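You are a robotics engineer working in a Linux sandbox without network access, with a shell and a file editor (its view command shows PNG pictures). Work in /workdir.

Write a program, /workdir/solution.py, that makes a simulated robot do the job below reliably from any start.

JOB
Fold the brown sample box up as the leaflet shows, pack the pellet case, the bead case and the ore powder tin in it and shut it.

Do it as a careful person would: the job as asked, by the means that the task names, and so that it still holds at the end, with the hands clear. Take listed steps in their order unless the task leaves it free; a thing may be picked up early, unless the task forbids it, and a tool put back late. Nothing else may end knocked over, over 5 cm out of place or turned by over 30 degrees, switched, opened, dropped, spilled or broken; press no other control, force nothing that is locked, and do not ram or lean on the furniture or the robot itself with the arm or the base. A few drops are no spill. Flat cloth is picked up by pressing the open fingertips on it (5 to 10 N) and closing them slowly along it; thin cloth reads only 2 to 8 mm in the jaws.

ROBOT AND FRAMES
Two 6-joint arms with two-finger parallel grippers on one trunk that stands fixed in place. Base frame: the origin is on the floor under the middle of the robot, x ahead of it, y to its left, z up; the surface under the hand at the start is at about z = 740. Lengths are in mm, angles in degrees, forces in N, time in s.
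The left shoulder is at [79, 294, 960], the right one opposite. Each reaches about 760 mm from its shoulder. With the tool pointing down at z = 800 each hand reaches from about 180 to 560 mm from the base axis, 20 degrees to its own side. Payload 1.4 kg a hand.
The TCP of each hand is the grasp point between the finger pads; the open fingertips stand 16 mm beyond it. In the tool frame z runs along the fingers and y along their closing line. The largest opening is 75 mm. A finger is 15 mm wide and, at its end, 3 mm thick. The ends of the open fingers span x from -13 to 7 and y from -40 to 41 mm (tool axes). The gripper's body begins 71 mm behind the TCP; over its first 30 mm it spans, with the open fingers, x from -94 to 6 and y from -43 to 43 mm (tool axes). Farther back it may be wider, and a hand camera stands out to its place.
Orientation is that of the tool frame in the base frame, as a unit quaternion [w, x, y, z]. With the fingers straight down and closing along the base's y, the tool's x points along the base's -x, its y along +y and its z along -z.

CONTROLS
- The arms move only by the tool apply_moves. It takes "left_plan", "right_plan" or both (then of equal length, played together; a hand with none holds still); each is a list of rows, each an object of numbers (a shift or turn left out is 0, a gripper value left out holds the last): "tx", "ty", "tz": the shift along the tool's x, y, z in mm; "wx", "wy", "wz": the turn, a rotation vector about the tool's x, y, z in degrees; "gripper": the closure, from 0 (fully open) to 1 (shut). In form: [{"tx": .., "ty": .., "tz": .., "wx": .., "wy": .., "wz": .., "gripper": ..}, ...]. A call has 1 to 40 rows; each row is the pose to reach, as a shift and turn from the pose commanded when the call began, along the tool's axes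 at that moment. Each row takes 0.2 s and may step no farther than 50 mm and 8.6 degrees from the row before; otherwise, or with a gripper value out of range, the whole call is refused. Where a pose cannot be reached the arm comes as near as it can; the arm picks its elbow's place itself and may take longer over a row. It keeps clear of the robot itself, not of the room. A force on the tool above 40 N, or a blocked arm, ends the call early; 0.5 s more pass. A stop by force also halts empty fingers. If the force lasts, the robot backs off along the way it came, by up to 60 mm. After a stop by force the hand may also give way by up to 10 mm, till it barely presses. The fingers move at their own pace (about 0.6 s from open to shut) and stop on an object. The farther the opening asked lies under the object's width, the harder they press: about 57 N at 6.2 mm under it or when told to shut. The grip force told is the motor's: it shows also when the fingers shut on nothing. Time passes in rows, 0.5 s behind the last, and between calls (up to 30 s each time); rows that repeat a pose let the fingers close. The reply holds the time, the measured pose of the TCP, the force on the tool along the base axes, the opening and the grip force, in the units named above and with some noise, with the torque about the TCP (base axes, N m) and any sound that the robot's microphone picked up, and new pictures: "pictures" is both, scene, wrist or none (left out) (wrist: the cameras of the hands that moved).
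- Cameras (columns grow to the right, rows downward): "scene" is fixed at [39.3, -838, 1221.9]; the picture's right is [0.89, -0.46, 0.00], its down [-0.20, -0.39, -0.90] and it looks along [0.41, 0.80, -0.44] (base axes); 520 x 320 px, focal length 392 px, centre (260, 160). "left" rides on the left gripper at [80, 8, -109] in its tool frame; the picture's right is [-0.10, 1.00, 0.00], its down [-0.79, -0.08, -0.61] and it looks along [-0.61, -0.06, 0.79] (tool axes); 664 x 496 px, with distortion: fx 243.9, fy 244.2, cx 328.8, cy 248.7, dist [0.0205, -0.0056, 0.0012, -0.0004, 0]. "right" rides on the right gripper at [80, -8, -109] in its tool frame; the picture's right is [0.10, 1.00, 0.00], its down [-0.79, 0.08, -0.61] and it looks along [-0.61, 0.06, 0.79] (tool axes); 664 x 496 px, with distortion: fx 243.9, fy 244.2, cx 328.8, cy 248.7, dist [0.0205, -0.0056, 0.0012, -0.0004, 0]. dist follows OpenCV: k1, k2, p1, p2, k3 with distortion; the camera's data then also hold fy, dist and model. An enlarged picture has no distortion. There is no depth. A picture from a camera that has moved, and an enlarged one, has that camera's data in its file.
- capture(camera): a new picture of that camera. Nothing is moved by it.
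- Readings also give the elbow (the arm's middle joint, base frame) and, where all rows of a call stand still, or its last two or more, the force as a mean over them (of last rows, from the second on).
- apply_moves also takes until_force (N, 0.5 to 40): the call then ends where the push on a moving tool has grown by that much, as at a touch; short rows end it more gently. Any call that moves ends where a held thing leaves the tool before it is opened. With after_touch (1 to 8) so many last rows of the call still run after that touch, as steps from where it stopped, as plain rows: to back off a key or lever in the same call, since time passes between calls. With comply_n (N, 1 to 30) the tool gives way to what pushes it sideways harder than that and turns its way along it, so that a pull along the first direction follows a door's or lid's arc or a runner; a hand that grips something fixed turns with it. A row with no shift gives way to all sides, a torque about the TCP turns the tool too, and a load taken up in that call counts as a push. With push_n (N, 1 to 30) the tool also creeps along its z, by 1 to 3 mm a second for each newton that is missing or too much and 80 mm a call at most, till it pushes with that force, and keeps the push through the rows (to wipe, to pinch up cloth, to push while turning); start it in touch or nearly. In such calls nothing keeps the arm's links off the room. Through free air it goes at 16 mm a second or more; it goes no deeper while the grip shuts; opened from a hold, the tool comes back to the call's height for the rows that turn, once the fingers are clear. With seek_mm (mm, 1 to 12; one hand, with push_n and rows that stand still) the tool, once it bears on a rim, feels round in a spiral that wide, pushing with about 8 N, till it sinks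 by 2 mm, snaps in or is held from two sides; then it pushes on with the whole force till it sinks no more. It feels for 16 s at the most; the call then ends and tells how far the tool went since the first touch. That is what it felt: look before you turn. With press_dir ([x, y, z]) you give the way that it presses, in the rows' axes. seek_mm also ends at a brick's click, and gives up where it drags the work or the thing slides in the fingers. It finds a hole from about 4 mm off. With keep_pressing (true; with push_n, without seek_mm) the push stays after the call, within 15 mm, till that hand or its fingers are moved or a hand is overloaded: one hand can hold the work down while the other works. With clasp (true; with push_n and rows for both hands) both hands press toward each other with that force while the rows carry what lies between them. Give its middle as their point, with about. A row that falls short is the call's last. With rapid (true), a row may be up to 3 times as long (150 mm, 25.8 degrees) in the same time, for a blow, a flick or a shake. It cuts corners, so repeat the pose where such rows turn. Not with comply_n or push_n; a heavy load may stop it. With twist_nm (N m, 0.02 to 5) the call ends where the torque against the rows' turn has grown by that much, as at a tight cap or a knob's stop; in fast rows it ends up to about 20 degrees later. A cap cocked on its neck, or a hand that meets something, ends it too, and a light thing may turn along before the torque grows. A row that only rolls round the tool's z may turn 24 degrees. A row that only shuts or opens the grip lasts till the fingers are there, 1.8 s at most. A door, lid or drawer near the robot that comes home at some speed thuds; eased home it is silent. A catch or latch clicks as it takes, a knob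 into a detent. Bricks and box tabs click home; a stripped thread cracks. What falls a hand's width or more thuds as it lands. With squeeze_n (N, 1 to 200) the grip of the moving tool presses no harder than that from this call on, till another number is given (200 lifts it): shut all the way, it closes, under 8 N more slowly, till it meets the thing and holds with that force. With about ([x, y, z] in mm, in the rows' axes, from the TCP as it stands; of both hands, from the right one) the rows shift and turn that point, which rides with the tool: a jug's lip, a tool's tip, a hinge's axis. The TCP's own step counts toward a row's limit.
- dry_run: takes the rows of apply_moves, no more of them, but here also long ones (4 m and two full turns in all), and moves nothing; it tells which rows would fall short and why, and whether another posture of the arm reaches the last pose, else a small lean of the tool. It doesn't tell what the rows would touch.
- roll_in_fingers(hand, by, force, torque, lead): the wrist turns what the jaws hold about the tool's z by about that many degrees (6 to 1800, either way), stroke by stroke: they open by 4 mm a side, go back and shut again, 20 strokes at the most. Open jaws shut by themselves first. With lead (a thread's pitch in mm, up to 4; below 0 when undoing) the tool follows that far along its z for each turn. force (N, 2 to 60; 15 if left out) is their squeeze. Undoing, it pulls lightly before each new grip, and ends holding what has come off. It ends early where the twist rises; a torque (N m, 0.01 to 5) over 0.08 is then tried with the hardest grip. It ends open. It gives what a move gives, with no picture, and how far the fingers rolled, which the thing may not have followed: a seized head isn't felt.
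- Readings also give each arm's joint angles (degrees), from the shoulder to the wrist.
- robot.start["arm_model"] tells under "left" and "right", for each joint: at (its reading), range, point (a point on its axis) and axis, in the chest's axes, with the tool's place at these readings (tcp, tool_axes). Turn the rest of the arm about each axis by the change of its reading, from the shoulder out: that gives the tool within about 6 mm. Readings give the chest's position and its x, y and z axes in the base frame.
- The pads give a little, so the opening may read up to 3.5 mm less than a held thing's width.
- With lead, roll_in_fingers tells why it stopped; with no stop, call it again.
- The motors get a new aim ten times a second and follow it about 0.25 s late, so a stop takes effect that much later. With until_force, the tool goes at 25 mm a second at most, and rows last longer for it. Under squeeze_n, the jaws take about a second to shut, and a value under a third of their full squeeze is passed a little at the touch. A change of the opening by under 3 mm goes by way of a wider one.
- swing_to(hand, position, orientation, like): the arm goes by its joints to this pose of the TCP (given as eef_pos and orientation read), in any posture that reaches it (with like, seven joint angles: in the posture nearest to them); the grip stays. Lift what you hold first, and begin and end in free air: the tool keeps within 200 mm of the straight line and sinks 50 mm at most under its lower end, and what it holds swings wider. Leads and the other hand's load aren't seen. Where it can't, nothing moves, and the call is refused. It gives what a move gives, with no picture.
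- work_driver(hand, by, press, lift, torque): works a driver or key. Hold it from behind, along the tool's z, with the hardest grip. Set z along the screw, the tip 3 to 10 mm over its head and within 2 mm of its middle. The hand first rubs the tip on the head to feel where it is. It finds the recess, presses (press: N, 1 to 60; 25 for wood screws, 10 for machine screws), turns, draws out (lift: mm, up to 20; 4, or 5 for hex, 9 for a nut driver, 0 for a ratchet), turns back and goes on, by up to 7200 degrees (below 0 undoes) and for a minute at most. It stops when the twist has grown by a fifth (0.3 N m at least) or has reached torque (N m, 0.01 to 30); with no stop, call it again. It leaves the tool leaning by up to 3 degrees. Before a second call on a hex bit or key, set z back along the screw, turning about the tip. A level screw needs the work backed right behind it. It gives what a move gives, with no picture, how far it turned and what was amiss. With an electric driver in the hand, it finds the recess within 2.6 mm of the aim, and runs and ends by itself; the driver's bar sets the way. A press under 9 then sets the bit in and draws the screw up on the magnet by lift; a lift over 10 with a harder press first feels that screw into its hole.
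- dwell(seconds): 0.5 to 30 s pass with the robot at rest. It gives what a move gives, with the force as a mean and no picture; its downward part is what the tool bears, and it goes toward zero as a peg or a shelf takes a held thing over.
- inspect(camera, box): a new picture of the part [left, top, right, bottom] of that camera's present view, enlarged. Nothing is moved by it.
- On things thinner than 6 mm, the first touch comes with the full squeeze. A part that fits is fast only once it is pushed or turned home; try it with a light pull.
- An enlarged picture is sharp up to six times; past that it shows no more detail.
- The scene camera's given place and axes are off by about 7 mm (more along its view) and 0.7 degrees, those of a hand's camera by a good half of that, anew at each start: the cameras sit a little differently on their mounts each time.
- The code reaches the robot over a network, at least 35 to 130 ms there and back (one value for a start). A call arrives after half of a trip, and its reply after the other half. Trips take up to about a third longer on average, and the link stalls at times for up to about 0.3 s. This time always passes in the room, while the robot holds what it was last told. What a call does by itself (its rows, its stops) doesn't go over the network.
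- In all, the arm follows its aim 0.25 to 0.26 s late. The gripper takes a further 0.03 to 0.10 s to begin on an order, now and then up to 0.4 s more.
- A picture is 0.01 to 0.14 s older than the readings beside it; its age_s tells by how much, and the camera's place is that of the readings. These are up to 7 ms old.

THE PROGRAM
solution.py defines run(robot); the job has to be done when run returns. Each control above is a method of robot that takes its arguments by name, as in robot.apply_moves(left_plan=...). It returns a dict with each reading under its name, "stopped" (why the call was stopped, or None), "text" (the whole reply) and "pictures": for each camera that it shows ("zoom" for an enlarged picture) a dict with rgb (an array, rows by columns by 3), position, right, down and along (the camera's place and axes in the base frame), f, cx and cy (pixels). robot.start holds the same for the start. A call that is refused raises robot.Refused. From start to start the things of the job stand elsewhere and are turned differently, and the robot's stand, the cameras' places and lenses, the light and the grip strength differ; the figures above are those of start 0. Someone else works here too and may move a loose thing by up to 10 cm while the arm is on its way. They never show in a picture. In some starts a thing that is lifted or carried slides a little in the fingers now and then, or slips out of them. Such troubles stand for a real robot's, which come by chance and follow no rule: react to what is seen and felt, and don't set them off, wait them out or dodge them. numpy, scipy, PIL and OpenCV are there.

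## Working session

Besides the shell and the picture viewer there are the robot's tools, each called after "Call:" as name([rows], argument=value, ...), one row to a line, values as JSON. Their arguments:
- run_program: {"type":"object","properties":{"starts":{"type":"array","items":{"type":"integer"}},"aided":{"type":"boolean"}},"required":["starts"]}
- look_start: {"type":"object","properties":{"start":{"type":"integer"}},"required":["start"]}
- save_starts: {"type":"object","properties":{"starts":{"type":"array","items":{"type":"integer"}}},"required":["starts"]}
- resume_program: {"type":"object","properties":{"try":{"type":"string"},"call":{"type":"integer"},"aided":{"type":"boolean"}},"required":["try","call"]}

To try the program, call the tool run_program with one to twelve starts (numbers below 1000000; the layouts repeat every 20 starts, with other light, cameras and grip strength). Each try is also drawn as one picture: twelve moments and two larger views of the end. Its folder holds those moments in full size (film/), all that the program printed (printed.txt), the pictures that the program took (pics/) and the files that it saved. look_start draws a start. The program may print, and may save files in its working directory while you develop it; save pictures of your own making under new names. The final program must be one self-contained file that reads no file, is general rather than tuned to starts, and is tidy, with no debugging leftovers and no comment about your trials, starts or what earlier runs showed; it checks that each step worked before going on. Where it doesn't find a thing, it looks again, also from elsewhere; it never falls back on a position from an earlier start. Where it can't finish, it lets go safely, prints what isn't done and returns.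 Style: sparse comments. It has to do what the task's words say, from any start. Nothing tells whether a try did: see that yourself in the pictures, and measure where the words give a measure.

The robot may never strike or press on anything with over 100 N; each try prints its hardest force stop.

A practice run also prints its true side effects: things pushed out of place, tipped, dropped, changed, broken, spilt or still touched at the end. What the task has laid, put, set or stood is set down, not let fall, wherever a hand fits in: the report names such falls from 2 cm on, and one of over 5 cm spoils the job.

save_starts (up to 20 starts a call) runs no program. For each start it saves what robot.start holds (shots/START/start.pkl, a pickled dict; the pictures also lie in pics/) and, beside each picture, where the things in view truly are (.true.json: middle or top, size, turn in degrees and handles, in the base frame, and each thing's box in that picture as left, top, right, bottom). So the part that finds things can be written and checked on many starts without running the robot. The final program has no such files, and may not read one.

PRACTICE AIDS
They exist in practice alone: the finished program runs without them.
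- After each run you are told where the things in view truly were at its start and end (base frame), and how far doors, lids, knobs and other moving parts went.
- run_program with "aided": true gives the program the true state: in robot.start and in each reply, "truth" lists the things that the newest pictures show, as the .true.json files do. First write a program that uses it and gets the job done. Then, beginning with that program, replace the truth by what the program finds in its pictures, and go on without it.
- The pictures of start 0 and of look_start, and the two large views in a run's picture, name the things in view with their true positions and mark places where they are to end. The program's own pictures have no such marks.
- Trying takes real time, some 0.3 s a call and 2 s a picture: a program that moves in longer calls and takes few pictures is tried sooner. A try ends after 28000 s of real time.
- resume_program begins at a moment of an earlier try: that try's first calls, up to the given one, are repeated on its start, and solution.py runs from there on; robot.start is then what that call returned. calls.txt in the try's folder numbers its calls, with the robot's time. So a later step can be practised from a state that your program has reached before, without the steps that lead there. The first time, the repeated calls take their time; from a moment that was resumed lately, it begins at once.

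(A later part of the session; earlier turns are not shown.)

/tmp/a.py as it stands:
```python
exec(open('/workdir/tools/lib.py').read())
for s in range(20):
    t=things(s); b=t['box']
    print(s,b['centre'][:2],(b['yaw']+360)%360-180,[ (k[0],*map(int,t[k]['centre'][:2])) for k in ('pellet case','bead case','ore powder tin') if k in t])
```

```bash
cd /workdir && cat src/c_arm.py && ls runs/067_start43 && cat tools/mk.sh && cat exp/a.py
```

```text
TABLE = 740.0
OPEN = 75.0
TIP = pose(p=(0, 0, 16))
MOUNT = {"left": pose(turn(np.radians((-28.45, -31.38, 91.78))), (80.0, 7.85, -109.3)),
         "right": pose(turn(np.radians((-30.57, -27.73, 81.11))), (80.2, -7.85, -109.7))}
STIFFNESS = np.radians(vec(80, 80, 80, 10, 10, 10))  # N m per degree
FRICTION = vec(0.24, 0.72, 0.45, 0.37, 0.31, 0.35)  # degrees by which a joint trails its command
ERROR_SPREAD = np.array([
    (1.0, 1.0, 1.0, 2.5, 2.5, 2.5),  # joint zeros
    (2.5, 2.5, 5.0, 0.3, 0.3, 0.3),  # camera mount
    (3.0, 3.0, 3.0, 0.8, 0.8, 0.01),  # arm base
    (0.01, 0.08, 0.2, 0.4, 0.4, 0.01),  # sag per N m
    (0.1, 0.03, 0.03, 0.05, 0.1, 0.1),  # backlash
    (1.0, 1.0, 1.0, 1.0, 1.0, 0.5)])  # gain in percent
ERROR_MEAN = np.zeros((6, 6))
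ERROR_MEAN[3] = (0, 0.08, 0.2, 0.4, 0.4, 0)
ERROR_MEAN[4] = (0.1, 0, 0, 0, 0.03, 0.05)

# Balls (x, y, z, radius) that cover one finger and the rest of the hand, in the tool frame.
FINGER_BALLS = np.array([(3, 0, 13, 3), (-3, 0, 13, 3), (2, 1, 4, 4), (-10, 1, 4, 4), (2, 2, -6, 4), (-19, 1, -6, 4),
                         (0, 4, -18, 6), (-15, 4, -18, 5), (-29, 2, -18, 4), (-2, 8, -32, 8), (-22, 7, -32, 7),
                         (-42, 4, -32, 6), (-5, 13, -49, 11), (-30, 12, -50, 11), (-60, 8, -48, 9), (-88, 8, -56, 9)], float)
HAND_BALLS = np.array([(x, y, -72, 15) for x in (-9, -34, -58, -83) for y in (-27, 0, 27)]
                      + [(-44, 0, z, 31) for z in (-100, -130, -160)] + [(-85, 0, -98, 16)]
                      + [(x, 0, -122, 7) for x in (0, 20, 40, 60)] + [(88, 0, -120, 24), (-44, 0, -195, 65)], float)


def nudge(x):
    return pose(turn(np.radians(x[3:6])), x[:3])


class Way:
    """A waypoint: the fingertips' pose, the opening, and the force (N) and moment (N m) to exert there."""

    def __init__(self, T, width=None, force=(0, 0, 0), moment=(0, 0, 0)):
        self.T, self.width, self.force, self.moment = T, width, vec(*force), vec(*moment)

    def toward(self, other, s):
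        return Way(blend(self.T, other.T, s), self.width if other.width is None else other.width,
                   self.force + s * (other.force - self.force), self.moment + s * (other.moment - self.moment))

    def moved(self, shift=(0, 0, 0), width=None, force=(0, 0, 0)):
        return Way(pose(p=shift) @ self.T, self.width if width is None else width, force)

    def balls(self):
        """Centres and radii of balls that cover the hand."""
        finger = FINGER_BALLS + (0, self.width / 2, 0, 0)
        balls = np.vstack([finger, finger * (1, -1, 1, 1), HAND_BALLS])
        return apply(self.T @ inverse(TIP), balls[:, :3]), balls[:, 3]


class Trouble(Exception):
    """A step has not worked."""


class Arm:
    """One arm: where its fingertips truly are, and what to command so that they get somewhere."""

    def __init__(self, start, hand):
        self.hand = hand
        self.chain = Chain(start, hand)
        self.errors = ERROR_MEAN.copy()
        self.sent = self.wanted = self.chain.at.copy()
        self.heading, self.checks = np.zeros(6), 10
        self.read(start)
        self.way = Way(self.tip(), self.width)

    def read(self, reply):
        self.q = read_joints(reply, self.hand)
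        self.width = reply[self.hand + "_width"]
        self.grip_force = reply[self.hand + "_grasp_force"]

    def weight_torque(self, q):
        T, points, axes = self.chain.forward(q)
        centres = np.array([points[0], (points[1] + points[2]) / 2, (points[2] + points[3]) / 2,
                            (points[3] + points[4]) / 2, points[5], apply(T, (-44, 0, -90))])
        weights = 0.00981 * vec(0, 1.4, 1.0, 0.45, 0.35, 0.6)
        beyond = np.triu(np.ones((6, 6))) * weights
        levers = beyond @ centres - beyond.sum(1)[:, None] * points
        return axes[:, 1] * levers[:, 0] - axes[:, 0] * levers[:, 1]

    def bend(self, q, heading, errors):
        middle = vec(20, 40, 80, 50, 90, 0)
        return errors[0] + errors[3] * self.weight_torque(q) - errors[4] * heading + errors[5] * (q - middle) / 100

    def stand(self, errors):
        shoulder = pose(p=self.chain.points[0])
        return shoulder @ nudge(errors[2]) @ inverse(shoulder)

    def tool(self, q, heading, errors):
        return self.stand(errors) @ self.chain.forward(q + self.bend(q, heading, errors))[0]

    def tip(self):
        lag = self.sent - self.q
        load = STIFFNESS * (lag - np.clip(lag, -FRICTION, FRICTION))
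        return self.tool(self.q - self.errors[3] * load / 2, self.heading, self.errors) @ TIP

    def mount(self, errors=None):
        return MOUNT[self.hand] @ nudge((self.errors if errors is None else errors)[1])

    def camera(self):
        return self.tip() @ inverse(TIP) @ self.mount()

    def joints_for(self, T, near):
        goal = inverse(self.stand(self.errors)) @ T @ inverse(TIP)
        bend = self.bend(near, np.zeros(6), self.errors)
        links, miss = self.chain.solve(goal, near + bend, bend)
        return links - self.bend(links - bend, np.zeros(6), self.errors), miss

    def reach(self, T):
        return min((self.joints_for(T, np.r_[self.wanted[:5], roll]) for roll in (-80, 0, 80)), key=lambda result: result[1])

    def command(self, q, way):
        """Joint command that brings the motors to q against friction and the force."""
        self.heading = np.clip(self.heading + (q - self.wanted) / 0.15, -1, 1)
        self.wanted = q
        T, points, axes = self.chain.forward(q)
        torque = np.cross(axes, (T @ TIP)[:3, 3] - points) @ way.force / 1000 + axes @ way.moment
        lead = torque * (1 / STIFFNESS + self.errors[3] / 2)
        lead /= max(1, np.abs(lead).max() / 9.5, abs(lead[1:4].sum()) / 17)  # more would count as a blocked arm
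        low, high = self.chain.limits.T
        command = np.clip(q + FRICTION * self.heading + lead, low + 0.5, high - 0.5)
        shift, angle = apart(self.chain.forward(self.sent)[0], self.chain.forward(command)[0])
        return self.sent + (command - self.sent) / max(1, shift / 46, angle / 8)

    def halt(self):
        """After a stop the robot's command lies near the measured pose."""
        self.sent = self.wanted = self.q
        self.way, self.checks = Way(self.tip(), self.way.width), 0.3

    def recall(self):
        """In free air the readings show where the command lies."""
        surprise = self.q + FRICTION * self.heading - self.sent
        self.checks = 1 if (np.abs(surprise) > 2 * FRICTION + 1.2).any() else self.checks + 1
        self.sent = self.sent + surprise / min(self.checks, 20)


class Body:
    """Both arms, moved by the true poses of their fingertips."""

    def __init__(self, robot):
        self.robot = robot
        self.arms = {hand: Arm(robot.start, hand) for hand in HANDS}
        self.clicks = 0

    def play(self, rows, **options):
        """rows: for each hand a list of (joint angles, waypoint)."""
        count = max(map(len, rows.values()))
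        rows = {hand: some + some[-1:] * (count - len(some)) for hand, some in rows.items()}
        first = losses = 0
        while first < count:
            plans, commands = {}, {hand: self.arms[hand].sent for hand in rows}
            for hand, some in rows.items():
                arm = self.arms[hand]
                origin = inverse(arm.chain.forward(arm.sent)[0])
                plans[hand + "_plan"] = []
                for q, way in some[first:first + 40]:
                    arm.sent, arm.way = arm.command(q, way), way
                    step = origin @ arm.chain.forward(arm.sent)[0]
                    values = *step[:3, 3], *np.degrees(turn_of(step[:3, :3])), np.clip(1 - way.width / OPEN, 0, 1)
                    plans[hand + "_plan"].append(dict(zip(("tx", "ty", "tz", "wx", "wy", "wz", "gripper"), map(float, values))))
            try:
                reply = self.robot.apply_moves(**plans, **options)
            except self.robot.Refused:
                for hand, command in commands.items():
                    self.arms[hand].sent = command
                raise Trouble("a move was refused")
            for arm in self.arms.values():
                arm.read(reply)
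            self.clicks += "".join(re.findall("heard:.*", reply["text"])).count("click")
            short = max(map(float, re.findall(r"short by ([\d.]+) mm", reply["text"])), default=0) > 10 and "out of reach" in reply["text"]
            for hand, arm in self.arms.items():
                if reply["stopped"] or (short and hand + " hand out of reach" in reply["text"]):
                    rows.setdefault(hand, [(arm.wanted, arm.way)] * count)
                    arm.halt()
            if "left the tool" in (reply["stopped"] or "") and losses < 3:
                first, losses = first + int(re.search(r"\d+", reply["stopped"])[0]) - 1, losses + 1
            elif reply["stopped"] or short:
                raise Trouble("an arm was held up")
            else:
                first += 40

    def move(self, speed=60, hold=0, **options):
        """Straight moves through the waypoints given as left= and right=, in step with each other."""
        paths = {hand: options.pop(hand) for hand in HANDS if hand in options}
        paths = {hand: path if isinstance(path, list) else [path] for hand, path in paths.items()}
        rows = {hand: [(self.arms[hand].wanted, self.arms[hand].way)] for hand in paths}
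        for k in range(max(map(len, paths.values()))):
            legs = {hand: (rows[hand][-1][1], path[min(k, len(path) - 1)]) for hand, path in paths.items()}
            count = 1
            for a, b in legs.values():
                shift, angle = apart(a.T, b.T)
                count = max(count, shift / (0.2 * speed), angle / min(5, 0.1 * speed), np.linalg.norm(a.force - b.force) / 3)
            count = int(np.ceil(count))
            for hand, (a, b) in legs.items():
                for s in np.arange(1, count + 1) / count:
                    way = a.toward(b, s)
                    q, miss = self.arms[hand].joints_for(way.T, rows[hand][-1][0])
                    if miss > 16:
                        raise Trouble(f"the {hand} hand cannot reach {way.T[:3, 3].round()}")
                    rows[hand].append((q, way))
        self.play({hand: some[1:] + some[-1:] * hold for hand, some in rows.items()}, **options)

    def swing(self, **goals):
        """Moves through free air, joint by joint, easing in and out."""
        rows = {}
        for hand, way in goals.items():
            arm = self.arms[hand]
            q, miss = arm.reach(way.T)
            if miss > 9:
                raise Trouble(f"the {hand} hand cannot reach {way.T[:3, 3].round()}")
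            way = Way(way.T, arm.way.width if way.width is None else way.width)
            poses = [arm.chain.forward(arm.wanted + s * (q - arm.wanted))[0] for s in np.linspace(0, 1, 9)]
            shift, angle = 8 * np.max([apart(a, b) for a, b in zip(poses, poses[1:])], axis=0)
            count = int(max(shift / 21, angle / 4)) + 3
            eased = (1 - np.cos(np.pi * np.arange(1, count + 1) / count)) / 2
            rows[hand] = [(arm.wanted + s * (q - arm.wanted), way) for s in eased]
        self.play(rows)
        for hand in goals:
            self.arms[hand].recall()

    def look(self, hand):
        reply = self.robot.dwell(seconds=0.5)
        for arm in self.arms.values():
            arm.read(reply)
        return View(self.robot.capture(camera=hand)["pictures"][hand], self.arms[hand])
all.txt
calls.txt
film
film.png
joints.txt
obs_10.pkl
obs_101.pkl
obs_109.pkl
obs_117.pkl
obs_128.pkl
obs_13.pkl
obs_136.pkl
obs_141.pkl
obs_145.pkl
obs_15.pkl
obs_152.pkl
obs_159.pkl
obs_164.pkl
obs_168.pkl
obs_177.pkl
obs_18.pkl
obs_184.pkl
obs_189.pkl
obs_193.pkl
obs_20.pkl
obs_200.pkl
obs_205.pkl
obs_209.pkl
obs_213.pkl
obs_219.pkl
obs_233.pkl
obs_243.pkl
obs_250.pkl
obs_272.pkl
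obs_277.pkl
obs_284.pkl
obs_3.pkl
obs_30.pkl
obs_306.pkl
obs_311.pkl
obs_319.pkl
obs_326.pkl
obs_348.pkl
obs_353.pkl
obs_360.pkl
obs_367.pkl
obs_376.pkl
obs_383.pkl
obs_39.pkl
obs_405.pkl
obs_42.pkl
obs_44.pkl
obs_47.pkl
obs_49.pkl
obs_5.pkl
obs_52.pkl
obs_54.pkl
obs_57.pkl
obs_59.pkl
obs_62.pkl
obs_64.pkl
obs_69.pkl
obs_77.pkl
obs_8.pkl
obs_88.pkl
obs_98.pkl
out.txt
pics
printed.txt
solution.py
state_0.pkl
state_101.pkl
state_109.pkl
state_117.pkl
state_128.pkl
state_136.pkl
state_141.pkl
state_145.pkl
state_152.pkl
state_159.pkl
state_164.pkl
state_168.pkl
state_177.pkl
state_184.pkl
state_189.pkl
state_193.pkl
state_20.pkl
state_200.pkl
state_205.pkl
state_209.pkl
state_213.pkl
state_219.pkl
state_233.pkl
state_240.pkl
state_243.pkl
state_250.pkl
state_272.pkl
state_274.pkl
state_277.pkl
state_284.pkl
state_30.pkl
state_306.pkl
state_308.pkl
state_311.pkl
state_319.pkl
state_326.pkl
state_348.pkl
state_350.pkl
state_353.pkl
state_360.pkl
state_364.pkl
state_367.pkl
state_376.pkl
state_383.pkl
state_39.pkl
state_405.pkl
state_406.pkl
state_64.pkl
state_69.pkl
state_77.pkl
state_88.pkl
state_98.pkl
#!/bin/bash
cd /workdir; cat src/*.py exp/dev.py exp/$1.py > solution.py; python3 -m py_compile solution.py; date +%T
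UNTIL, MAXFAIL = 'raise_sides', 3
def raise_sides(self):
    self.travel(PARKED["left"])
    for name in ("far side", "near side", "flap", "far wing", "near wing"):
        if self.angles[name] < 58: self.stand_up(name, 58)
Folder.raise_sides = raise_sides
```

```bash
cd /workdir && grep -nE "#23[3-9]|#240" runs/067_start43/all.txt | cut -c1-700; echo; grep -nE "^ ?#?23[3-9]" runs/067_start43/joints.txt | cut -c1-400; sed -n 1295,1320p runs/067_start43/solution.py | cut -c1-140; sed -n 232,242p runs/067_start43/calls.txt | cut -c1-300
```

```text
220:#233 t426 fold_front:1338 l [390.1 -92.7  -1.1] e [ 14.1 -16.7  -2.1]  s0.99 d1.2 front=48(46) top=16(21) FFE=79(86)
221:#234 t432 roll_over:1303 l [-75.8 171.8 117.6] e [ 1.4 -0.3  2.1] r0 F [ 1. -1. -2.] w 73.8 g 0 ft [ 2. -1.  0.]
222:#235 t435 roll_over:1304 l [-78.   52.9  58.7] e [-2.2  8.4 -3.1] r1 F [-1. -1.  0.] w 74.0 g 0 ft [-1.  5.  3.]
223:#236 t441 roll_over:1306 l [-38.9  85.7  26.7] e [-10.9  12.1   0.6] r5 F [ 1.  2. -3.] w 38.2 g 2 ft [-5.  2.  5.]
224:   #237 roll_over:1309 >> stopped in row 5 (left hand): the held thing left the tool; the commanded pose is now the measured one []
225:   #238 roll_over:1309 >>  ['left hand out of reach, approached as far as the arm can: row 1 (row 1: joint 6 at its end (1 is at the shoulder); short by 31.0 mm and 6.0 degrees)']
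226:#238 t444 roll_over:1309 l [-40.9  79.   25.8] e [0. 0. 0.] r0 F [0. 0. 0.] w 30.3 g 3 ft [1. 1. 0.]
228:#239 t446 loosen:1076 l [-38.   74.7  30.4] e [ 2.9 -4.3  4.6] r3 F [0. 1. 1.] w 55.4 g 0 ft [-1.  1.  2.]
229:#239 t446 loosen:1076 r [ 83.5 -39.8   9.6] e [ -5.4  -5.7 -13.2] r3 F [0. 0. 3.] w 27.1 g 0 ft [-2.  1. -0.]
230:#240 t447 rise:945 l [-40.8  80.3 128.3] e [ 0.1  1.3 -1.7] r3 F [-0. -0.  5.] w 55.4 g 0 ft [-0.  1. -2.]
231:#240 t447 rise:945 r [ 89.7 -38.3 124.4] e [ 0.8 -4.1 -5.6] r2 F [-0. -0.  3.] w 27.1 g 0 ft [ 0.  1. -1.]
232:== fold_front #240 t447 09:01:54 

181:234 roll_over:1303 left 27.5 -2.8 145.8 6.8 59.0 -61.5 27.54 -3.42 146.66 5.85 58.85 -61.7 27.78 -2.7 146.21 6.22 59.16 -61.35 -1.0 -1.0 1.0 -1.0 -1.0 -1.0 0.0 0.0 0.0
182:235 roll_over:1304 left 57.8 26.8 117.6 13.3 97.4 -41.8 58.55 28.52 116.63 12.76 95.79 -41.03 58.03 27.14 116.83 12.47 97.62 -41.47 1.0 1.0 -1.0 1.0 1.0 1.0 -0.03 -1.31 -2.7
183:236 roll_over:1306 left 50.2 45.3 88.5 57.5 91.7 -116.8 49.52 47.65 88.45 58.18 93.58 -116.12 50.14 45.85 87.82 54.44 91.74 -116.5 0.22 1.0 -1.0 1.0 1.0 -1.0 0.06 3.06 -2.57
184:238 roll_over:1309 left 50.5 45.6 88.1 57.7 91.3 -120.1 50.5 45.6 88.1 57.7 91.3 -120.1 50.5 45.6 88.1 57.7 91.3 -120.1 -1.0 1.0 -0.03 -1.0 1.0 1.0 0.0 0.0 0.0
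185:239 loosen:1076 left 51.2 45.6 87.0 57.6 91.8 -116.9 51.53 46.86 86.88 58.18 92.68 -116.15 51.29 46.14 87.33 57.94 92.37 -116.5 1.0 1.0 -1.0 0.63 1.0 1.0 0.0 0.0 0.0
186:239 loosen:1076 right 13.1 45.4 97.5 27.4 48.6 -73.5 13.03 44.69 97.3 26.5 46.99 -74.03 12.96 43.97 97.61 26.87 46.68 -73.68 0.28 1.0 -0.7 -1.0 1.0 -1.0 0.0 0.0 0.0
        front, rolled = self.angles["front"], self.angles["top"] + self.angles["inner"]
        first = at(front, rolled, -42, 45, 18, 0, 74, 0)
        raising = [((front + 90) / 2, rolled + 13, -42, 36, 23, 0, 74, 1.5), (90, max(52, rolled + 10), -42, 26, 23, 0, 74, 2.5),
                   (90, max(64, rolled), -42, 22, 24, 0, 74, 3)]
        rolling = [(90, 72, -28, 18, 26, 0, 64, 3.2, 3), (90, 88, -28, 12, 16, 0, 60, 3.5, 2.5), (90, 108, -28, 6, 4, 0, 60, 4.5, 2.5),
                   (90, 122, -30, 4, 0, 8, 74, 4.5), (90, 126, -30, 2, 0, 45, 74, 4.5), (90, 130, -28, 0, 0, 78, 60, 4.5),
                   (90, 140, -24, 0, 0, 78, 38, 4)]
        outside = first.moved(32 * self.box[:3, 1])
        self.body.swing(left=outside.moved(45 * Z))
        self.go("left", [outside, first] + [at(*stage) for stage in raising], speed=80)
        self.angles.update(front=50.0, top=50.0, inner=45.0)  # as they spring back unless the tabs catch
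        self.go("left", [at(front, max(least, rolled), *rest) for front, least, *rest in rolling], speed=70)
        deep, pinch, clicks = at(90, 158, -18, 0, 0, 78, 30, 0), at(90, 172, -18, 0, 0, 78, 14, 0).moved(width=0), self.body.clicks
        for press in (6, 10, 12):
            self.go("left", [deep, deep.moved(force=-press * Z)], hold=1)
            self.go("left", pinch, hold=5, squeeze_n=200)
            self.go("left", pinch.moved(force=-14 * Z), hold=2, squeeze_n=8)
            self.go("left", [pinch, pinch.moved(width=20), pinch.moved(width=30)], hold=1)
            if self.body.clicks >= clicks + 2:
                self.note_locked()
                break
        self.go("left", pinch.moved(width=44), hold=1)
        self.rise("left", height=100)

    def note_locked(self):
        self.locked = True
232 426.3 s dwell
233 426.4 s capture
234 432.0 s apply_moves
235 435.4 s apply_moves
236 441.2 s apply_moves
237 442.9 s apply_moves
238 443.7 s apply_moves
239 445.6 s apply_moves
240 447.4 s apply_moves
241 455.4 s apply_moves
242 456.4 s dwell
```

```bash
cd /workdir && cat exp/dev.py | head -150; cat src/a_geom.py
```

```text
import pickle, json, time, builtins, os, traceback, glob
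np.set_printoptions(precision=1, suppress=True, linewidth=220)
def log(*a, file='out.txt'):
    for name in {file, 'all.txt' if file == 'out.txt' else file}:
        with open(name, 'a') as f: builtins.print(*a, file=f)
def print(*a): builtins.print(*a); log('PRINT', *a)
NAMES = {n: n.replace('far', 'left').replace('near', 'right').replace('wing', 'lid wing') for n in HINGES}
NAMES.update(front='front wall', top='wall top', inner='inner wall', back='back wall', flap='lid flap')
def short(n): return n if ' ' not in n else ''.join(w[0] for w in n.split()).upper()
def truth(r):
    t = r.get('truth') or []
    t = t['things'] if isinstance(t, dict) else t
    return {x['name'].replace('brown sample box ', '').replace('brown sample ', ''): x for x in t}
class Spy:
    def __init__(self, robot, n=0):
        self._r, self.n, self.start, self.Refused, self.truth, self.last, self.fresh = robot, n, robot.start, robot.Refused, truth(robot.start), robot.start, {}
    def __getattr__(self, name):
        if name.startswith('_'): raise AttributeError(name)
        def call(**kw):
            r = getattr(self._r, name)(**kw)
            self.n += 1
            if 'time_s' in r:
                self.last = r
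                other = [l for l in r['text'].split('\n') if not l.startswith(('left_', 'right_', 'chest', 'time_s', 'stops so far', 'stopped in')) and 'joints allow' not in l]
                if other or r['stopped']: log(f'   #{self.n} {caller()} >>', (r['stopped'] or '')[:120], str(other)[:200])
            if r.get('pictures'):
                self.fresh = truth(r); self.truth.update(self.fresh)
            return r
        return call
def plain(o, memo):
    if isinstance(o, dict): return {k: plain(v, memo) for k, v in o.items() if k not in ('rgb', 'covered', 'soft', 'robot', 'heard')}
    if isinstance(o, (list, tuple)): return type(o)(plain(v, memo) for v in o)
    if type(o).__name__ in globals() and hasattr(o, '__dict__'):
        if id(o) not in memo:
            memo[id(o)] = d = {'__c': type(o).__name__}
            d['d'] = plain(o.__dict__, memo)
        return memo[id(o)]
    return o
def rich(o, memo):
    if isinstance(o, dict) and '__c' in o:
        if id(o) not in memo:
            memo[id(o)] = x = object.__new__(globals()[o['__c']]); x.__dict__.update(rich(o['d'], memo))
        return memo[id(o)]
    if isinstance(o, dict): return {k: rich(v, memo) for k, v in o.items()}
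    if isinstance(o, (list, tuple)): return type(o)(rich(v, memo) for v in o)
    return o
def loads(path): return rich(pickle.load(open(path, 'rb')), {})
def mark(job): pickle.dump(plain(job, {}), open(f'state_{job.body.robot.n}.pkl', 'wb'))
def arm_balls(self, q, width):
    T, points, axes = self.chain.forward(q)
    c, r = (x[:-1] for x in Way(T @ TIP, width).balls())
    roll = apply(T, (-44, 0, -166))
    forearm = points[3] + np.linspace(0, 1, 8)[:, None] * (points[2] - points[3])
    return np.vstack([c, roll + 1.4 * (points[4] - roll), forearm]), np.r_[r, 42, np.full(8, 40)]
def arm_push(self):
    T, points, axes = self.chain.forward(self.q)
    levers = np.cross(axes, (T @ TIP)[:3, 3] - points) / 1000
    return np.linalg.lstsq(levers / (STIFFNESS * FRICTION)[:, None], (self.sent - self.q) / FRICTION, rcond=None)[0]
SKIP = {'call', 'caller', 'play', 'dev_play', 'move', 'go', 'swing', 'log', 'dev_observe', 'dev_measure', 'observe', 'dev_look', 'look', 'peek', '<lambda>', 'wrapped'}
def caller():
    f = [f for f in traceback.extract_stack() if f.name not in SKIP][-1]
    return f'{f.name}:{f.lineno}'
def state(spy, only=None):
    t = spy.fresh; b = t.get('box', {})
    return (f'box {b["centre"][0]:.0f},{b["centre"][1]:.0f},{(b["yaw"] + 360) % 360 - 180:.0f} t{b["tilt"]} ' if b else '') + ' '.join(f'{short(n)}={t[k]["now"]:.0f}' for n, k in NAMES.items() if k in t and abs(t[k]['now']) > 0.9 and (only is None or n in only))
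def peek(job, cam):
    spy = job.body.robot; spy.capture(camera=cam); log(f'   #{spy.n} {caller()} PEEK', state(spy)); mark(job)
PEEK, JOB, FROM, UNTIL = {}, [], None, None
def install():
    play, measure, look, locate, init, take, leaflet = Body.play, Sighting.measure, Body.look, Bench.locate, Bench.__init__, Calibration.solve, find_leaflet
    def dev_play(self, rows, **o):
        try: return play(self, rows, **o)
        finally:
            job = JOB[0]; c = caller()
            for h in rows if job.box is not None else ():
                a = self.arms[h]; log(self.robot.n, c, h, *np.round(np.r_[a.q, a.sent, a.wanted, a.heading, a.way.force], 2), file='joints.txt'); Bi = inverse(job.box); T = Bi @ a.tip(); W = Bi @ a.way.T
                log(f'#{self.robot.n} t{self.robot.last["time_s"]:.0f}', c, h[0], T[:3, 3], 'e', T[:3, 3] - W[:3, 3], f'r{apart(T, W)[1]:.0f} F', (Bi[:3, :3] @ arm_push(a)).round(), f'w {a.width} g {a.grip_force:.0f}', 'ft', np.round(self.robot.last[h + '_ft_force']), file='all.txt')
            if c.split(':')[0] in PEEK: peek(job, PEEK[c.split(':')[0]])
    def dev_look(self, hand):
        v = look(self, hand); spy = self.robot; job = JOB[0]
        v.rec = dict(view=plain(v, {}), rgb=cv2.imencode('.png', np.uint8(np.clip(v.rgb + 0.5, 0, 255)))[1], hand=hand, box=job.box, angles=dict(job.angles), hinges=None, truth=dict(spy.truth), fresh=list(spy.fresh), where=caller())
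        pickle.dump(v.rec, open(f'obs_{spy.n}.pkl', 'wb')); LAST[:] = [v.rec]; del v.rec
        return v
    LAST = []
    def dev_measure(self, box, angles, hinges):
        r = B, A, share, doubt = measure(self, box, angles, hinges); spy = JOB[0].body.robot; b = spy.fresh.get('box')
        LAST[0]['hinges'] = hinges; pickle.dump(LAST[0], open(f'obs_{spy.n}.pkl', 'wb'))
        err = table_place(B) - vec(*b['centre'][:2], (b['yaw'] + 360) % 360 - 180) if b else ''
        T = {n: spy.fresh[k]['now'] for n, k in NAMES.items() if k in spy.fresh}
        log(f'#{spy.n} t{spy.last["time_s"]:.0f} {caller()} {self.view.hand[0]}', table_place(B), 'e', err, f'tilt{b["tilt"]}' if b and b['tilt'] else '', f's{share:.2f} d{doubt:.1f}',
            *[f'{short(n)}={A[n]:.0f}' + (f'({T[n]:.0f})' if n in T else '') for n in HINGES if n in hinges or abs(T.get(n, A[n]) - A[n]) > 6])
        return r
    def dev_locate(self, name, views):
        locate(self, name, views); t = self.body.robot.truth.get(name)
        log(f'#{self.body.robot.n} t{self.body.robot.last["time_s"]:.0f}', name, self.cases[name], 'e', self.cases[name][:2] - t['centre'][:2] if t else '', 'uv', apply(inverse(self.box), (*self.cases[name][:2], TABLE))[:2]); mark(self)
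    def dev_solve(self, *a):
        t0 = time.process_time(); r = take(self, *a); log('calib', r[1][-1], 'miss', r[2], f'{time.process_time() - t0:.0f}s'); return r
    def dev_init(self, robot):
        if FROM:
            self.__dict__.update(loads(glob.glob(f'/workdir/runs/{FROM[0]}*/state_{FROM[1]}.pkl')[0]).__dict__); self.body.robot = Spy(robot, FROM[1])
        else: init(self, Spy(robot))
        JOB[:] = [self]
    observe = Bench.observe
    def dev_observe(self, *a, **k):
        r = observe(self, *a, **k); mark(self); return r
    Body.play, Sighting.measure, Body.look, Bench.locate, Bench.__init__, Calibration.solve, Bench.observe = dev_play, dev_measure, dev_look, dev_locate, dev_init, dev_solve, dev_observe
    order = STEPS
    def wrap(name):
        f = getattr(Packer, name)
        def wrapped(self):
            if FROM and order.index(name) < order.index(FROM[2]) or UNTIL and order.index(name) > order.index(UNTIL): return
            mark(self); log(f'== {name} #{self.body.robot.n} t{self.body.robot.last["time_s"]:.0f} {time.strftime("%T")}', self.leaflet if name == 'clear_room' else '')
            try: return f(self)
            except Trouble:
                FAILS.append(name)
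                if len(FAILS) > MAXFAIL:
                    log(traceback.format_exc()[-160:]); peek(self, 'scene'); raise Enough
                raise
        setattr(Packer, name, wrapped)
    for name in order: wrap(name)
class Enough(Exception): pass
STEPS = 'look_round clear_room look_closely raise_sides fold_ears fold_front raise_lid_rim raise_back pack shut_lid'.split()
FAILS, MAXFAIL = [], 3
real_run = run
def run(robot):
    install()
    try: real_run(robot)
    except Enough: return
    except Exception: log(traceback.format_exc()[-1500:]); return
    peek(JOB[0], 'scene'); log('END', time.strftime('%T'))
import re
from contextlib import suppress
from functools import cached_property
from types import SimpleNamespace

import numpy as np
import cv2
from scipy.spatial.transform import Rotation
from scipy.optimize import least_squares
from scipy import ndimage

HANDS = ("left", "right")
X, Y, Z = np.eye(3)


def vec(*values):
    return np.array(values, float)


def unit(v):
    v = np.asarray(v, float)
    return v / np.linalg.norm(v)


def turn(vector):
    return cv2.Rodrigues(np.asarray(vector, float))[0]


def about(axis, degrees):
    return turn(unit(axis) * np.radians(degrees))


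def turn_of(R):
    return Rotation.from_matrix(R).as_rotvec()


def pose(R=np.eye(3), p=(0, 0, 0)):
    T = np.eye(4)
    T[:3, :3], T[:3, 3] = R, p
    return T


def inverse(T):
    return pose(T[:3, :3].T, -T[:3, :3].T @ T[:3, 3])


def apply(T, points):
    return np.asarray(points, float) @ T[:3, :3].T + T[:3, 3]


def hinge(point, axis, degrees):
    R = about(axis, degrees)
    return pose(R, np.asarray(point, float) - R @ point)


def blend(A, B, s):
    R = A[:3, :3] @ turn(s * turn_of(A[:3, :3].T @ B[:3, :3]))
    return pose(R, A[:3, 3] + s * (B[:3, 3] - A[:3, 3]))


def apart(A, B):
    return np.linalg.norm(A[:3, 3] - B[:3, 3]), np.degrees(np.linalg.norm(turn_of(A[:3, :3].T @ B[:3, :3])))


def read_pose(reply, hand):
    w, x, y, z = reply[hand + "_orientation"]
    return pose(Rotation.from_quat([x, y, z, w]).as_matrix(), reply[hand + "_eef_pos"])


def read_joints(reply, hand):
    return np.delete(np.array(reply[hand + "_joint angles"], float), 2)


class Chain:
    """Kinematics of one arm; joint angles in degrees."""

    def __init__(self, start, hand):
        model = start["arm_model"][hand]
        chest = np.array(start["chest position"], float)
        self.at, self.limits, self.points, self.axes = (
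            np.delete(np.array(model[key], float), 2, axis=0) for key in ("at", "range", "point", "axis"))
        self.points += chest
        self.axes /= np.linalg.norm(self.axes, axis=1)[:, None]
        self.tool = pose(Rotation.from_matrix(np.array(model["tool_axes"]).T).as_matrix(), model["tcp"] + chest)

    def forward(self, q):
        R, p = np.eye(3), np.zeros(3)
        points, axes = np.empty((6, 3)), np.empty((6, 3))
        for i, angle in enumerate(np.radians(q - self.at)):
            points[i], axes[i] = R @ self.points[i] + p, R @ self.axes[i]
            R = R @ turn(self.axes[i] * angle)
            p = points[i] - R @ self.points[i]
        return pose(R, p) @ self.tool, points, axes

    def jacobian(self, q):
        T, points, axes = self.forward(q)
        return T, np.vstack([np.cross(axes, T[:3, 3] - points).T, axes.T])

    def solve(self, goal, q, offset=0.0):
        """Joint angles for the goal, and the miss; at a joint's limit, the position counts more than the posture."""
        low, high = self.limits[:, 0] + np.maximum(offset, -1) + 1.5, self.limits[:, 1] + np.minimum(offset, 1) - 1.5
        low[2] += 31  # with a straighter elbow, friction reads as a large force
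        q, weight = np.clip(q, low, high), vec(1, 1, 1, 60, 60, 60)
        for _ in range(40):
            T, J = self.jacobian(q)
            miss = weight * np.r_[goal[:3, 3] - T[:3, 3], turn_of(goal[:3, :3] @ T[:3, :3].T)]
            J = J * weight[:, None]
            for _ in range(2):
                step = np.degrees(np.linalg.solve(J.T @ J + 25 * np.eye(6), J.T @ miss))
                J[:, ((q <= low) & (step < 0)) | ((q >= high) & (step > 0))] = 0
            if np.abs(step).max() < 0.003:
                break
            q = np.clip(q + step * min(1, 25 / np.abs(step).max()), low, high)
        return q, np.linalg.norm(miss)
```

```bash
cd /workdir && for d in runs/06[4-7]_start*; do n=$(grep -E "roll_over" $d/joints.txt | sed -n 3p | cut -d' ' -f1,4-9,16-21); m=$(grep -E "^#.* roll_over" $d/all.txt | sed -n 3p | cut -d' ' -f4- | cut -c1-100); echo "$(basename $d) $n | $m"; done
```

```text
064_start10 191 63.7 29.8 112.9 9.0 104.5 -36.4 63.68 29.63 112.72 7.66 104.04 -36.48 | l [-60.1  48.1  53.8] e [-3.4  6.2 -3.3] r2 F [ 4. -2. -5.] w 64.0 g 0 ft [-4.  6.  3.]
064_start16 255 64.6 28.5 114.7 10.6 100.9 -32.6 64.57 27.93 115.04 9.19 100.35 -32.4 | l [-58.5  46.5  53.5] e [-1.7  4.7 -3.5] r2 F [ 4. -2. -6.] w 64.1 g 0 ft [-5.  4.  3.]
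064_start19 228 61.6 30.8 109.8 10.9 103.8 -39.4 61.73 30.93 109.36 9.88 103.88 -39.4 | l [-60.8  47.7  54.3] e [-4.   5.9 -2.8] r1 F [ 4. -1. -4.] w 64.0 g 0 ft [-4.  4.  4.]
064_start23  | 
064_start26 216 66.4 26.8 117.1 7.0 103.3 -30.9 66.39 26.69 116.68 5.63 102.75 -30.92 | l [-60.1  50.3  53.3] e [-3.3  8.4 -3.8] r2 F [ 4. -2. -5.] w 63.8 g 0 ft [-2.  1.  3.]
064_start34 220 63.4 28.7 114.2 8.1 103.0 -32.8 63.41 28.73 113.95 6.73 102.5 -32.87 | l [-60.   48.2  54.9] e [-3.2  6.3 -2.1] r2 F [ 4. -2. -6.] w 64.0 g 1 ft [-4.  4.  3.]
064_start5 216 60.8 31.7 109.0 10.6 100.8 -35.9 60.9 31.95 108.33 9.81 100.85 -35.96 | l [-61.1  47.4  54.5] e [-4.3  5.5 -2.5] r1 F [ 4. -1. -4.] w 64.1 g 0 ft [-6.  5.  4.]
064_start8 261 60.8 29.9 112.1 8.7 101.3 -34.3 61.15 29.94 111.67 7.43 100.99 -34.53 | l [-59.4  50.5  53.7] e [-2.6  8.6 -3.3] r2 F [ 3. -2. -3.] w 64.3 g 0 ft [-6.  6.  5.]
065_start10 199 54.5 42.0 93.1 45.8 90.9 -116.2 54.37 42.23 92.86 43.79 90.54 -116.24 | l [-34.2  80.   26.8] e [-6.2  6.4  0.7] r2 F [ 1.  3. -5.] w 38.5 g 0 ft [-3.  1.  4.]
065_start15 218 53.0 43.0 91.4 45.5 88.7 -116.0 52.77 43.22 90.7 43.17 88.16 -115.81 | l [-36.4  83.7  25.6] e [-8.4 10.1 -0.6] r3 F [ 1.  2. -5.] w 36.2 g 3 ft [-3.  0.  3.]
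065_start16 246 55.4 39.5 97.7 45.3 86.4 -112.4 55.17 39.98 97.0 43.68 86.06 -112.43 | l [-34.9  80.1  26.9] e [-6.9  6.4  0.8] r2 F [ 1.  3. -4.] w 38.1 g 1 ft [-4.  2.  5.]
065_start19 213 55.0 43.7 90.3 49.2 92.0 -116.9 54.83 43.39 89.83 46.48 92.42 -116.5 | l [-40.2  83.1  21.7] e [-12.3   9.4  -4.4] r3 F [ 2.  3. -3.] w 41.1 g 1 ft [-4.  3.  3.]
065_start23  | 
065_start26 216 57.4 37.8 100.2 41.1 88.2 -110.3 57.29 38.11 99.74 39.49 87.85 -110.32 | l [-33.3  79.9  26.9] e [-5.3  6.2  0.7] r2 F [ 1.  3. -4.] w 38.2 g 1 ft [-3.  0.  4.]
065_start34 219 54.0 40.8 95.3 44.0 89.2 -114.6 53.85 41.15 94.57 42.46 88.67 -114.87 | l [-34.4  80.7  26.1] e [-6.5  7.1 -0. ] r2 F [ 1.  3. -4.] w 37.6 g 1 ft [-3.  1.  4.]
065_start5 219 49.7 48.2 81.1 52.5 89.5 -116.8 49.78 48.65 80.85 50.11 89.39 -116.5 | l [-35.   80.3  28.4] e [-7.   6.7  2.3] r3 F [ 1.  3. -4.] w 38.3 g 2 ft [-4.  2.  4.]
065_start8  | 
065_start9  | 
066_start21 250 51.4 -0.1 152.3 -20.5 74.4 -38.3 51.22 0.11 152.14 -20.39 74.04 -38.76 | l [-76.8 114.9  87.9] e [0.4 0.9 0.1] r1 F [-1.  1.  2.] w 74.5 g 0 ft [ 1. -1. -1.]
066_start22 223 52.7 43.7 90.3 49.0 90.7 -116.6 52.67 44.15 89.91 46.1 90.38 -116.5 | l [-36.9  83.3  27.9] e [-9.   9.6  1.7] r4 F [ 2.  2. -5.] w 38.0 g 0 ft [-3. -0.  5.]
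066_start24 227 53.4 43.5 89.7 49.6 90.8 -116.5 53.09 43.81 89.23 46.7 91.0 -116.5 | l [-40.2  82.   26.4] e [-12.2   8.3   0.2] r3 F [ 2.  3. -5.] w 38.2 g 1 ft [-3.  1.  4.]
066_start27 281 53.3 41.5 93.6 43.0 89.1 -115.9 53.33 41.61 93.12 40.85 88.62 -115.73 | l [-34.8  82.1  25.1] e [-6.9  8.4 -1. ] r2 F [ 1.  3. -4.] w 38.1 g 1 ft [-4.  1.  4.]
066_start28 221 50.8 45.5 85.9 49.5 90.0 -116.4 50.55 45.89 85.69 46.82 89.07 -116.45 | l [-35.5  81.9  28.5] e [-7.5  8.2  2.4] r2 F [ 1.  2. -6.] w 38.0 g 1 ft [-4. -1.  4.]
066_start29 238 58.5 41.0 94.6 42.5 91.4 -111.0 58.25 41.2 93.91 41.07 91.14 -110.88 | l [-34.8  79.4  25.2] e [-6.8  5.7 -0.9] r2 F [ 1.  3. -4.] w 38.4 g 2 ft [-3.  0.  4.]
066_start31 258 50.7 43.8 89.0 48.0 90.6 -116.4 50.7 44.33 88.85 45.58 90.48 -116.5 | l [-35.   79.5  29.6] e [-7.1  5.9  3.4] r2 F [ 2.  3. -5.] w 38.4 g 1 ft [-4.  1.  5.]
066_start32 225 51.4 43.7 90.6 49.6 89.5 -116.6 51.33 44.11 90.01 46.86 89.24 -116.5 | l [-37.4  84.1  26.8] e [-9.4 10.5  0.7] r5 F [ 1.  2. -4.] w 38.2 g 1 ft [-4.  2.  4.]
066_start33 230 57.1 38.5 99.7 43.4 88.9 -110.7 56.83 38.66 99.04 41.79 88.95 -110.71 | l [-36.4  79.9  24.8] e [-8.5  6.3 -1.3] r2 F [ 1.  3. -4.] w 38.2 g 1 ft [-5.  2.  5.]
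066_start37 219 55.5 42.2 93.1 51.9 89.4 -116.5 55.29 42.49 92.76 49.08 89.28 -116.5 | l [-37.2  83.4  26.9] e [-9.2  9.7  0.8] r5 F [ 1.  3. -5.] w 38.1 g 1 ft [-3.  0.  5.]
066_start38 198 52.8 41.2 94.5 48.3 89.1 -116.3 52.75 41.52 94.47 46.06 88.61 -116.25 | l [-33.2  79.7  28.6] e [-5.3  6.1  2.5] r2 F [ 1.  3. -5.] w 37.7 g 2 ft [-3. -1.  4.]
066_start40 200 53.5 43.7 90.0 50.7 92.1 -116.5 53.27 43.82 89.77 47.72 91.29 -116.5 | l [-36.7  84.   26.5] e [-8.7 10.3  0.4] r3 F [ 1.  2. -6.] w 38.4 g 0 ft [-2. -1.  3.]
067_start41 220 58.1 39.5 97.2 43.5 90.0 -111.0 57.98 39.76 96.41 41.65 89.94 -110.9 | l [-35.7  82.3  25.2] e [-7.8  8.6 -0.9] r2 F [ 1.  3. -4.] w 37.7 g 1 ft [-2.  0.  3.]
067_start43 236 50.2 45.3 88.5 57.5 91.7 -116.8 50.14 45.85 87.82 54.44 91.74 -116.5 | l [-38.9  85.7  26.7] e [-10.9  12.1   0.6] r5 F [ 1.  2. -3.] w 38.2 g 2 ft [-5.  2.  5.]
067_start44 229 52.7 44.9 87.1 50.5 91.2 -116.6 52.65 45.13 86.85 47.84 91.05 -116.5 | l [-36.5  81.9  26.7] e [-8.6  8.3  0.6] r3 F [ 2.  3. -5.] w 38.4 g 1 ft [-3.  0.  4.]
067_start45 237 53.2 43.6 89.7 48.3 89.3 -114.4 53.08 44.06 89.28 46.19 88.74 -114.62 | l [-34.4  80.9  28.3] e [-6.5  7.3  2.2] r2 F [ 1.  3. -5.] w 37.9 g 1 ft [-4.  0.  4.]
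067_start46 223 56.5 39.3 97.8 42.4 88.7 -110.0 56.5 39.28 97.61 40.46 87.85 -110.02 | l [-31.6  81.7  26.1] e [-3.7  8.1  0. ] r2 F [ 1.  2. -5.] w 38.4 g 1 ft [-3.  1.  5.]
067_start47 270 54.4 40.3 95.9 41.6 88.9 -116.7 54.37 40.26 95.47 39.79 88.66 -116.2 | l [-34.8  80.1  24.3] e [-6.9  6.5 -1.8] r2 F [ 1.  3. -4.] w 38.0 g 1 ft [-3.  0.  3.]
067_start50 193 56.1 41.6 94.6 45.6 90.4 -114.1 56.05 41.5 94.34 43.11 90.49 -113.94 | l [-36.3  82.3  24.4] e [-8.3  8.6 -1.8] r3 F [ 1.  3. -4.] w 38.2 g 1 ft [-3.  1.  4.]
067_start54 220 53.8 41.3 94.4 44.6 88.8 -113.3 53.79 41.61 93.69 42.89 88.73 -113.1 | l [-34.9  81.   25.8] e [-6.9  7.3 -0.4] r2 F [ 1.  3. -3.] w 38.5 g 1 ft [-3. -1.  4.]
067_start55 212 53.4 42.3 92.3 44.5 88.6 -115.5 53.23 42.73 91.67 42.68 88.22 -115.24 | l [-35.   80.5  27.2] e [-7.   6.9  1.1] r2 F [ 1.  3. -4.] w 38.1 g 1 ft [-3. -0.  5.]
067_start56 248 55.4 39.8 97.6 45.5 86.4 -112.4 55.19 39.97 96.99 43.6 85.96 -112.5 | l [-35.6  81.6  25.5] e [-7.7  7.9 -0.7] r2 F [ 1.  3. -4.] w 38.6 g 1 ft [-4.  1.  4.]
067_start57 225 56.0 41.3 94.5 51.2 89.1 -116.6 55.91 41.75 94.0 48.59 88.74 -116.5 | l [-35.7  83.6  27.6] e [-7.7 10.   1.5] r3 F [ 1.  3. -5.] w 38.1 g 1 ft [-3. -0.  4.]
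067_start59 231 55.5 42.6 91.3 48.5 91.8 -116.6 55.33 42.76 90.83 46.07 92.13 -116.5 | l [-38.4  81.3  25.2] e [-10.5   7.6  -1. ] r3 F [ 2.  3. -4.] w 38.2 g 1 ft [-4.  2.  4.]
```

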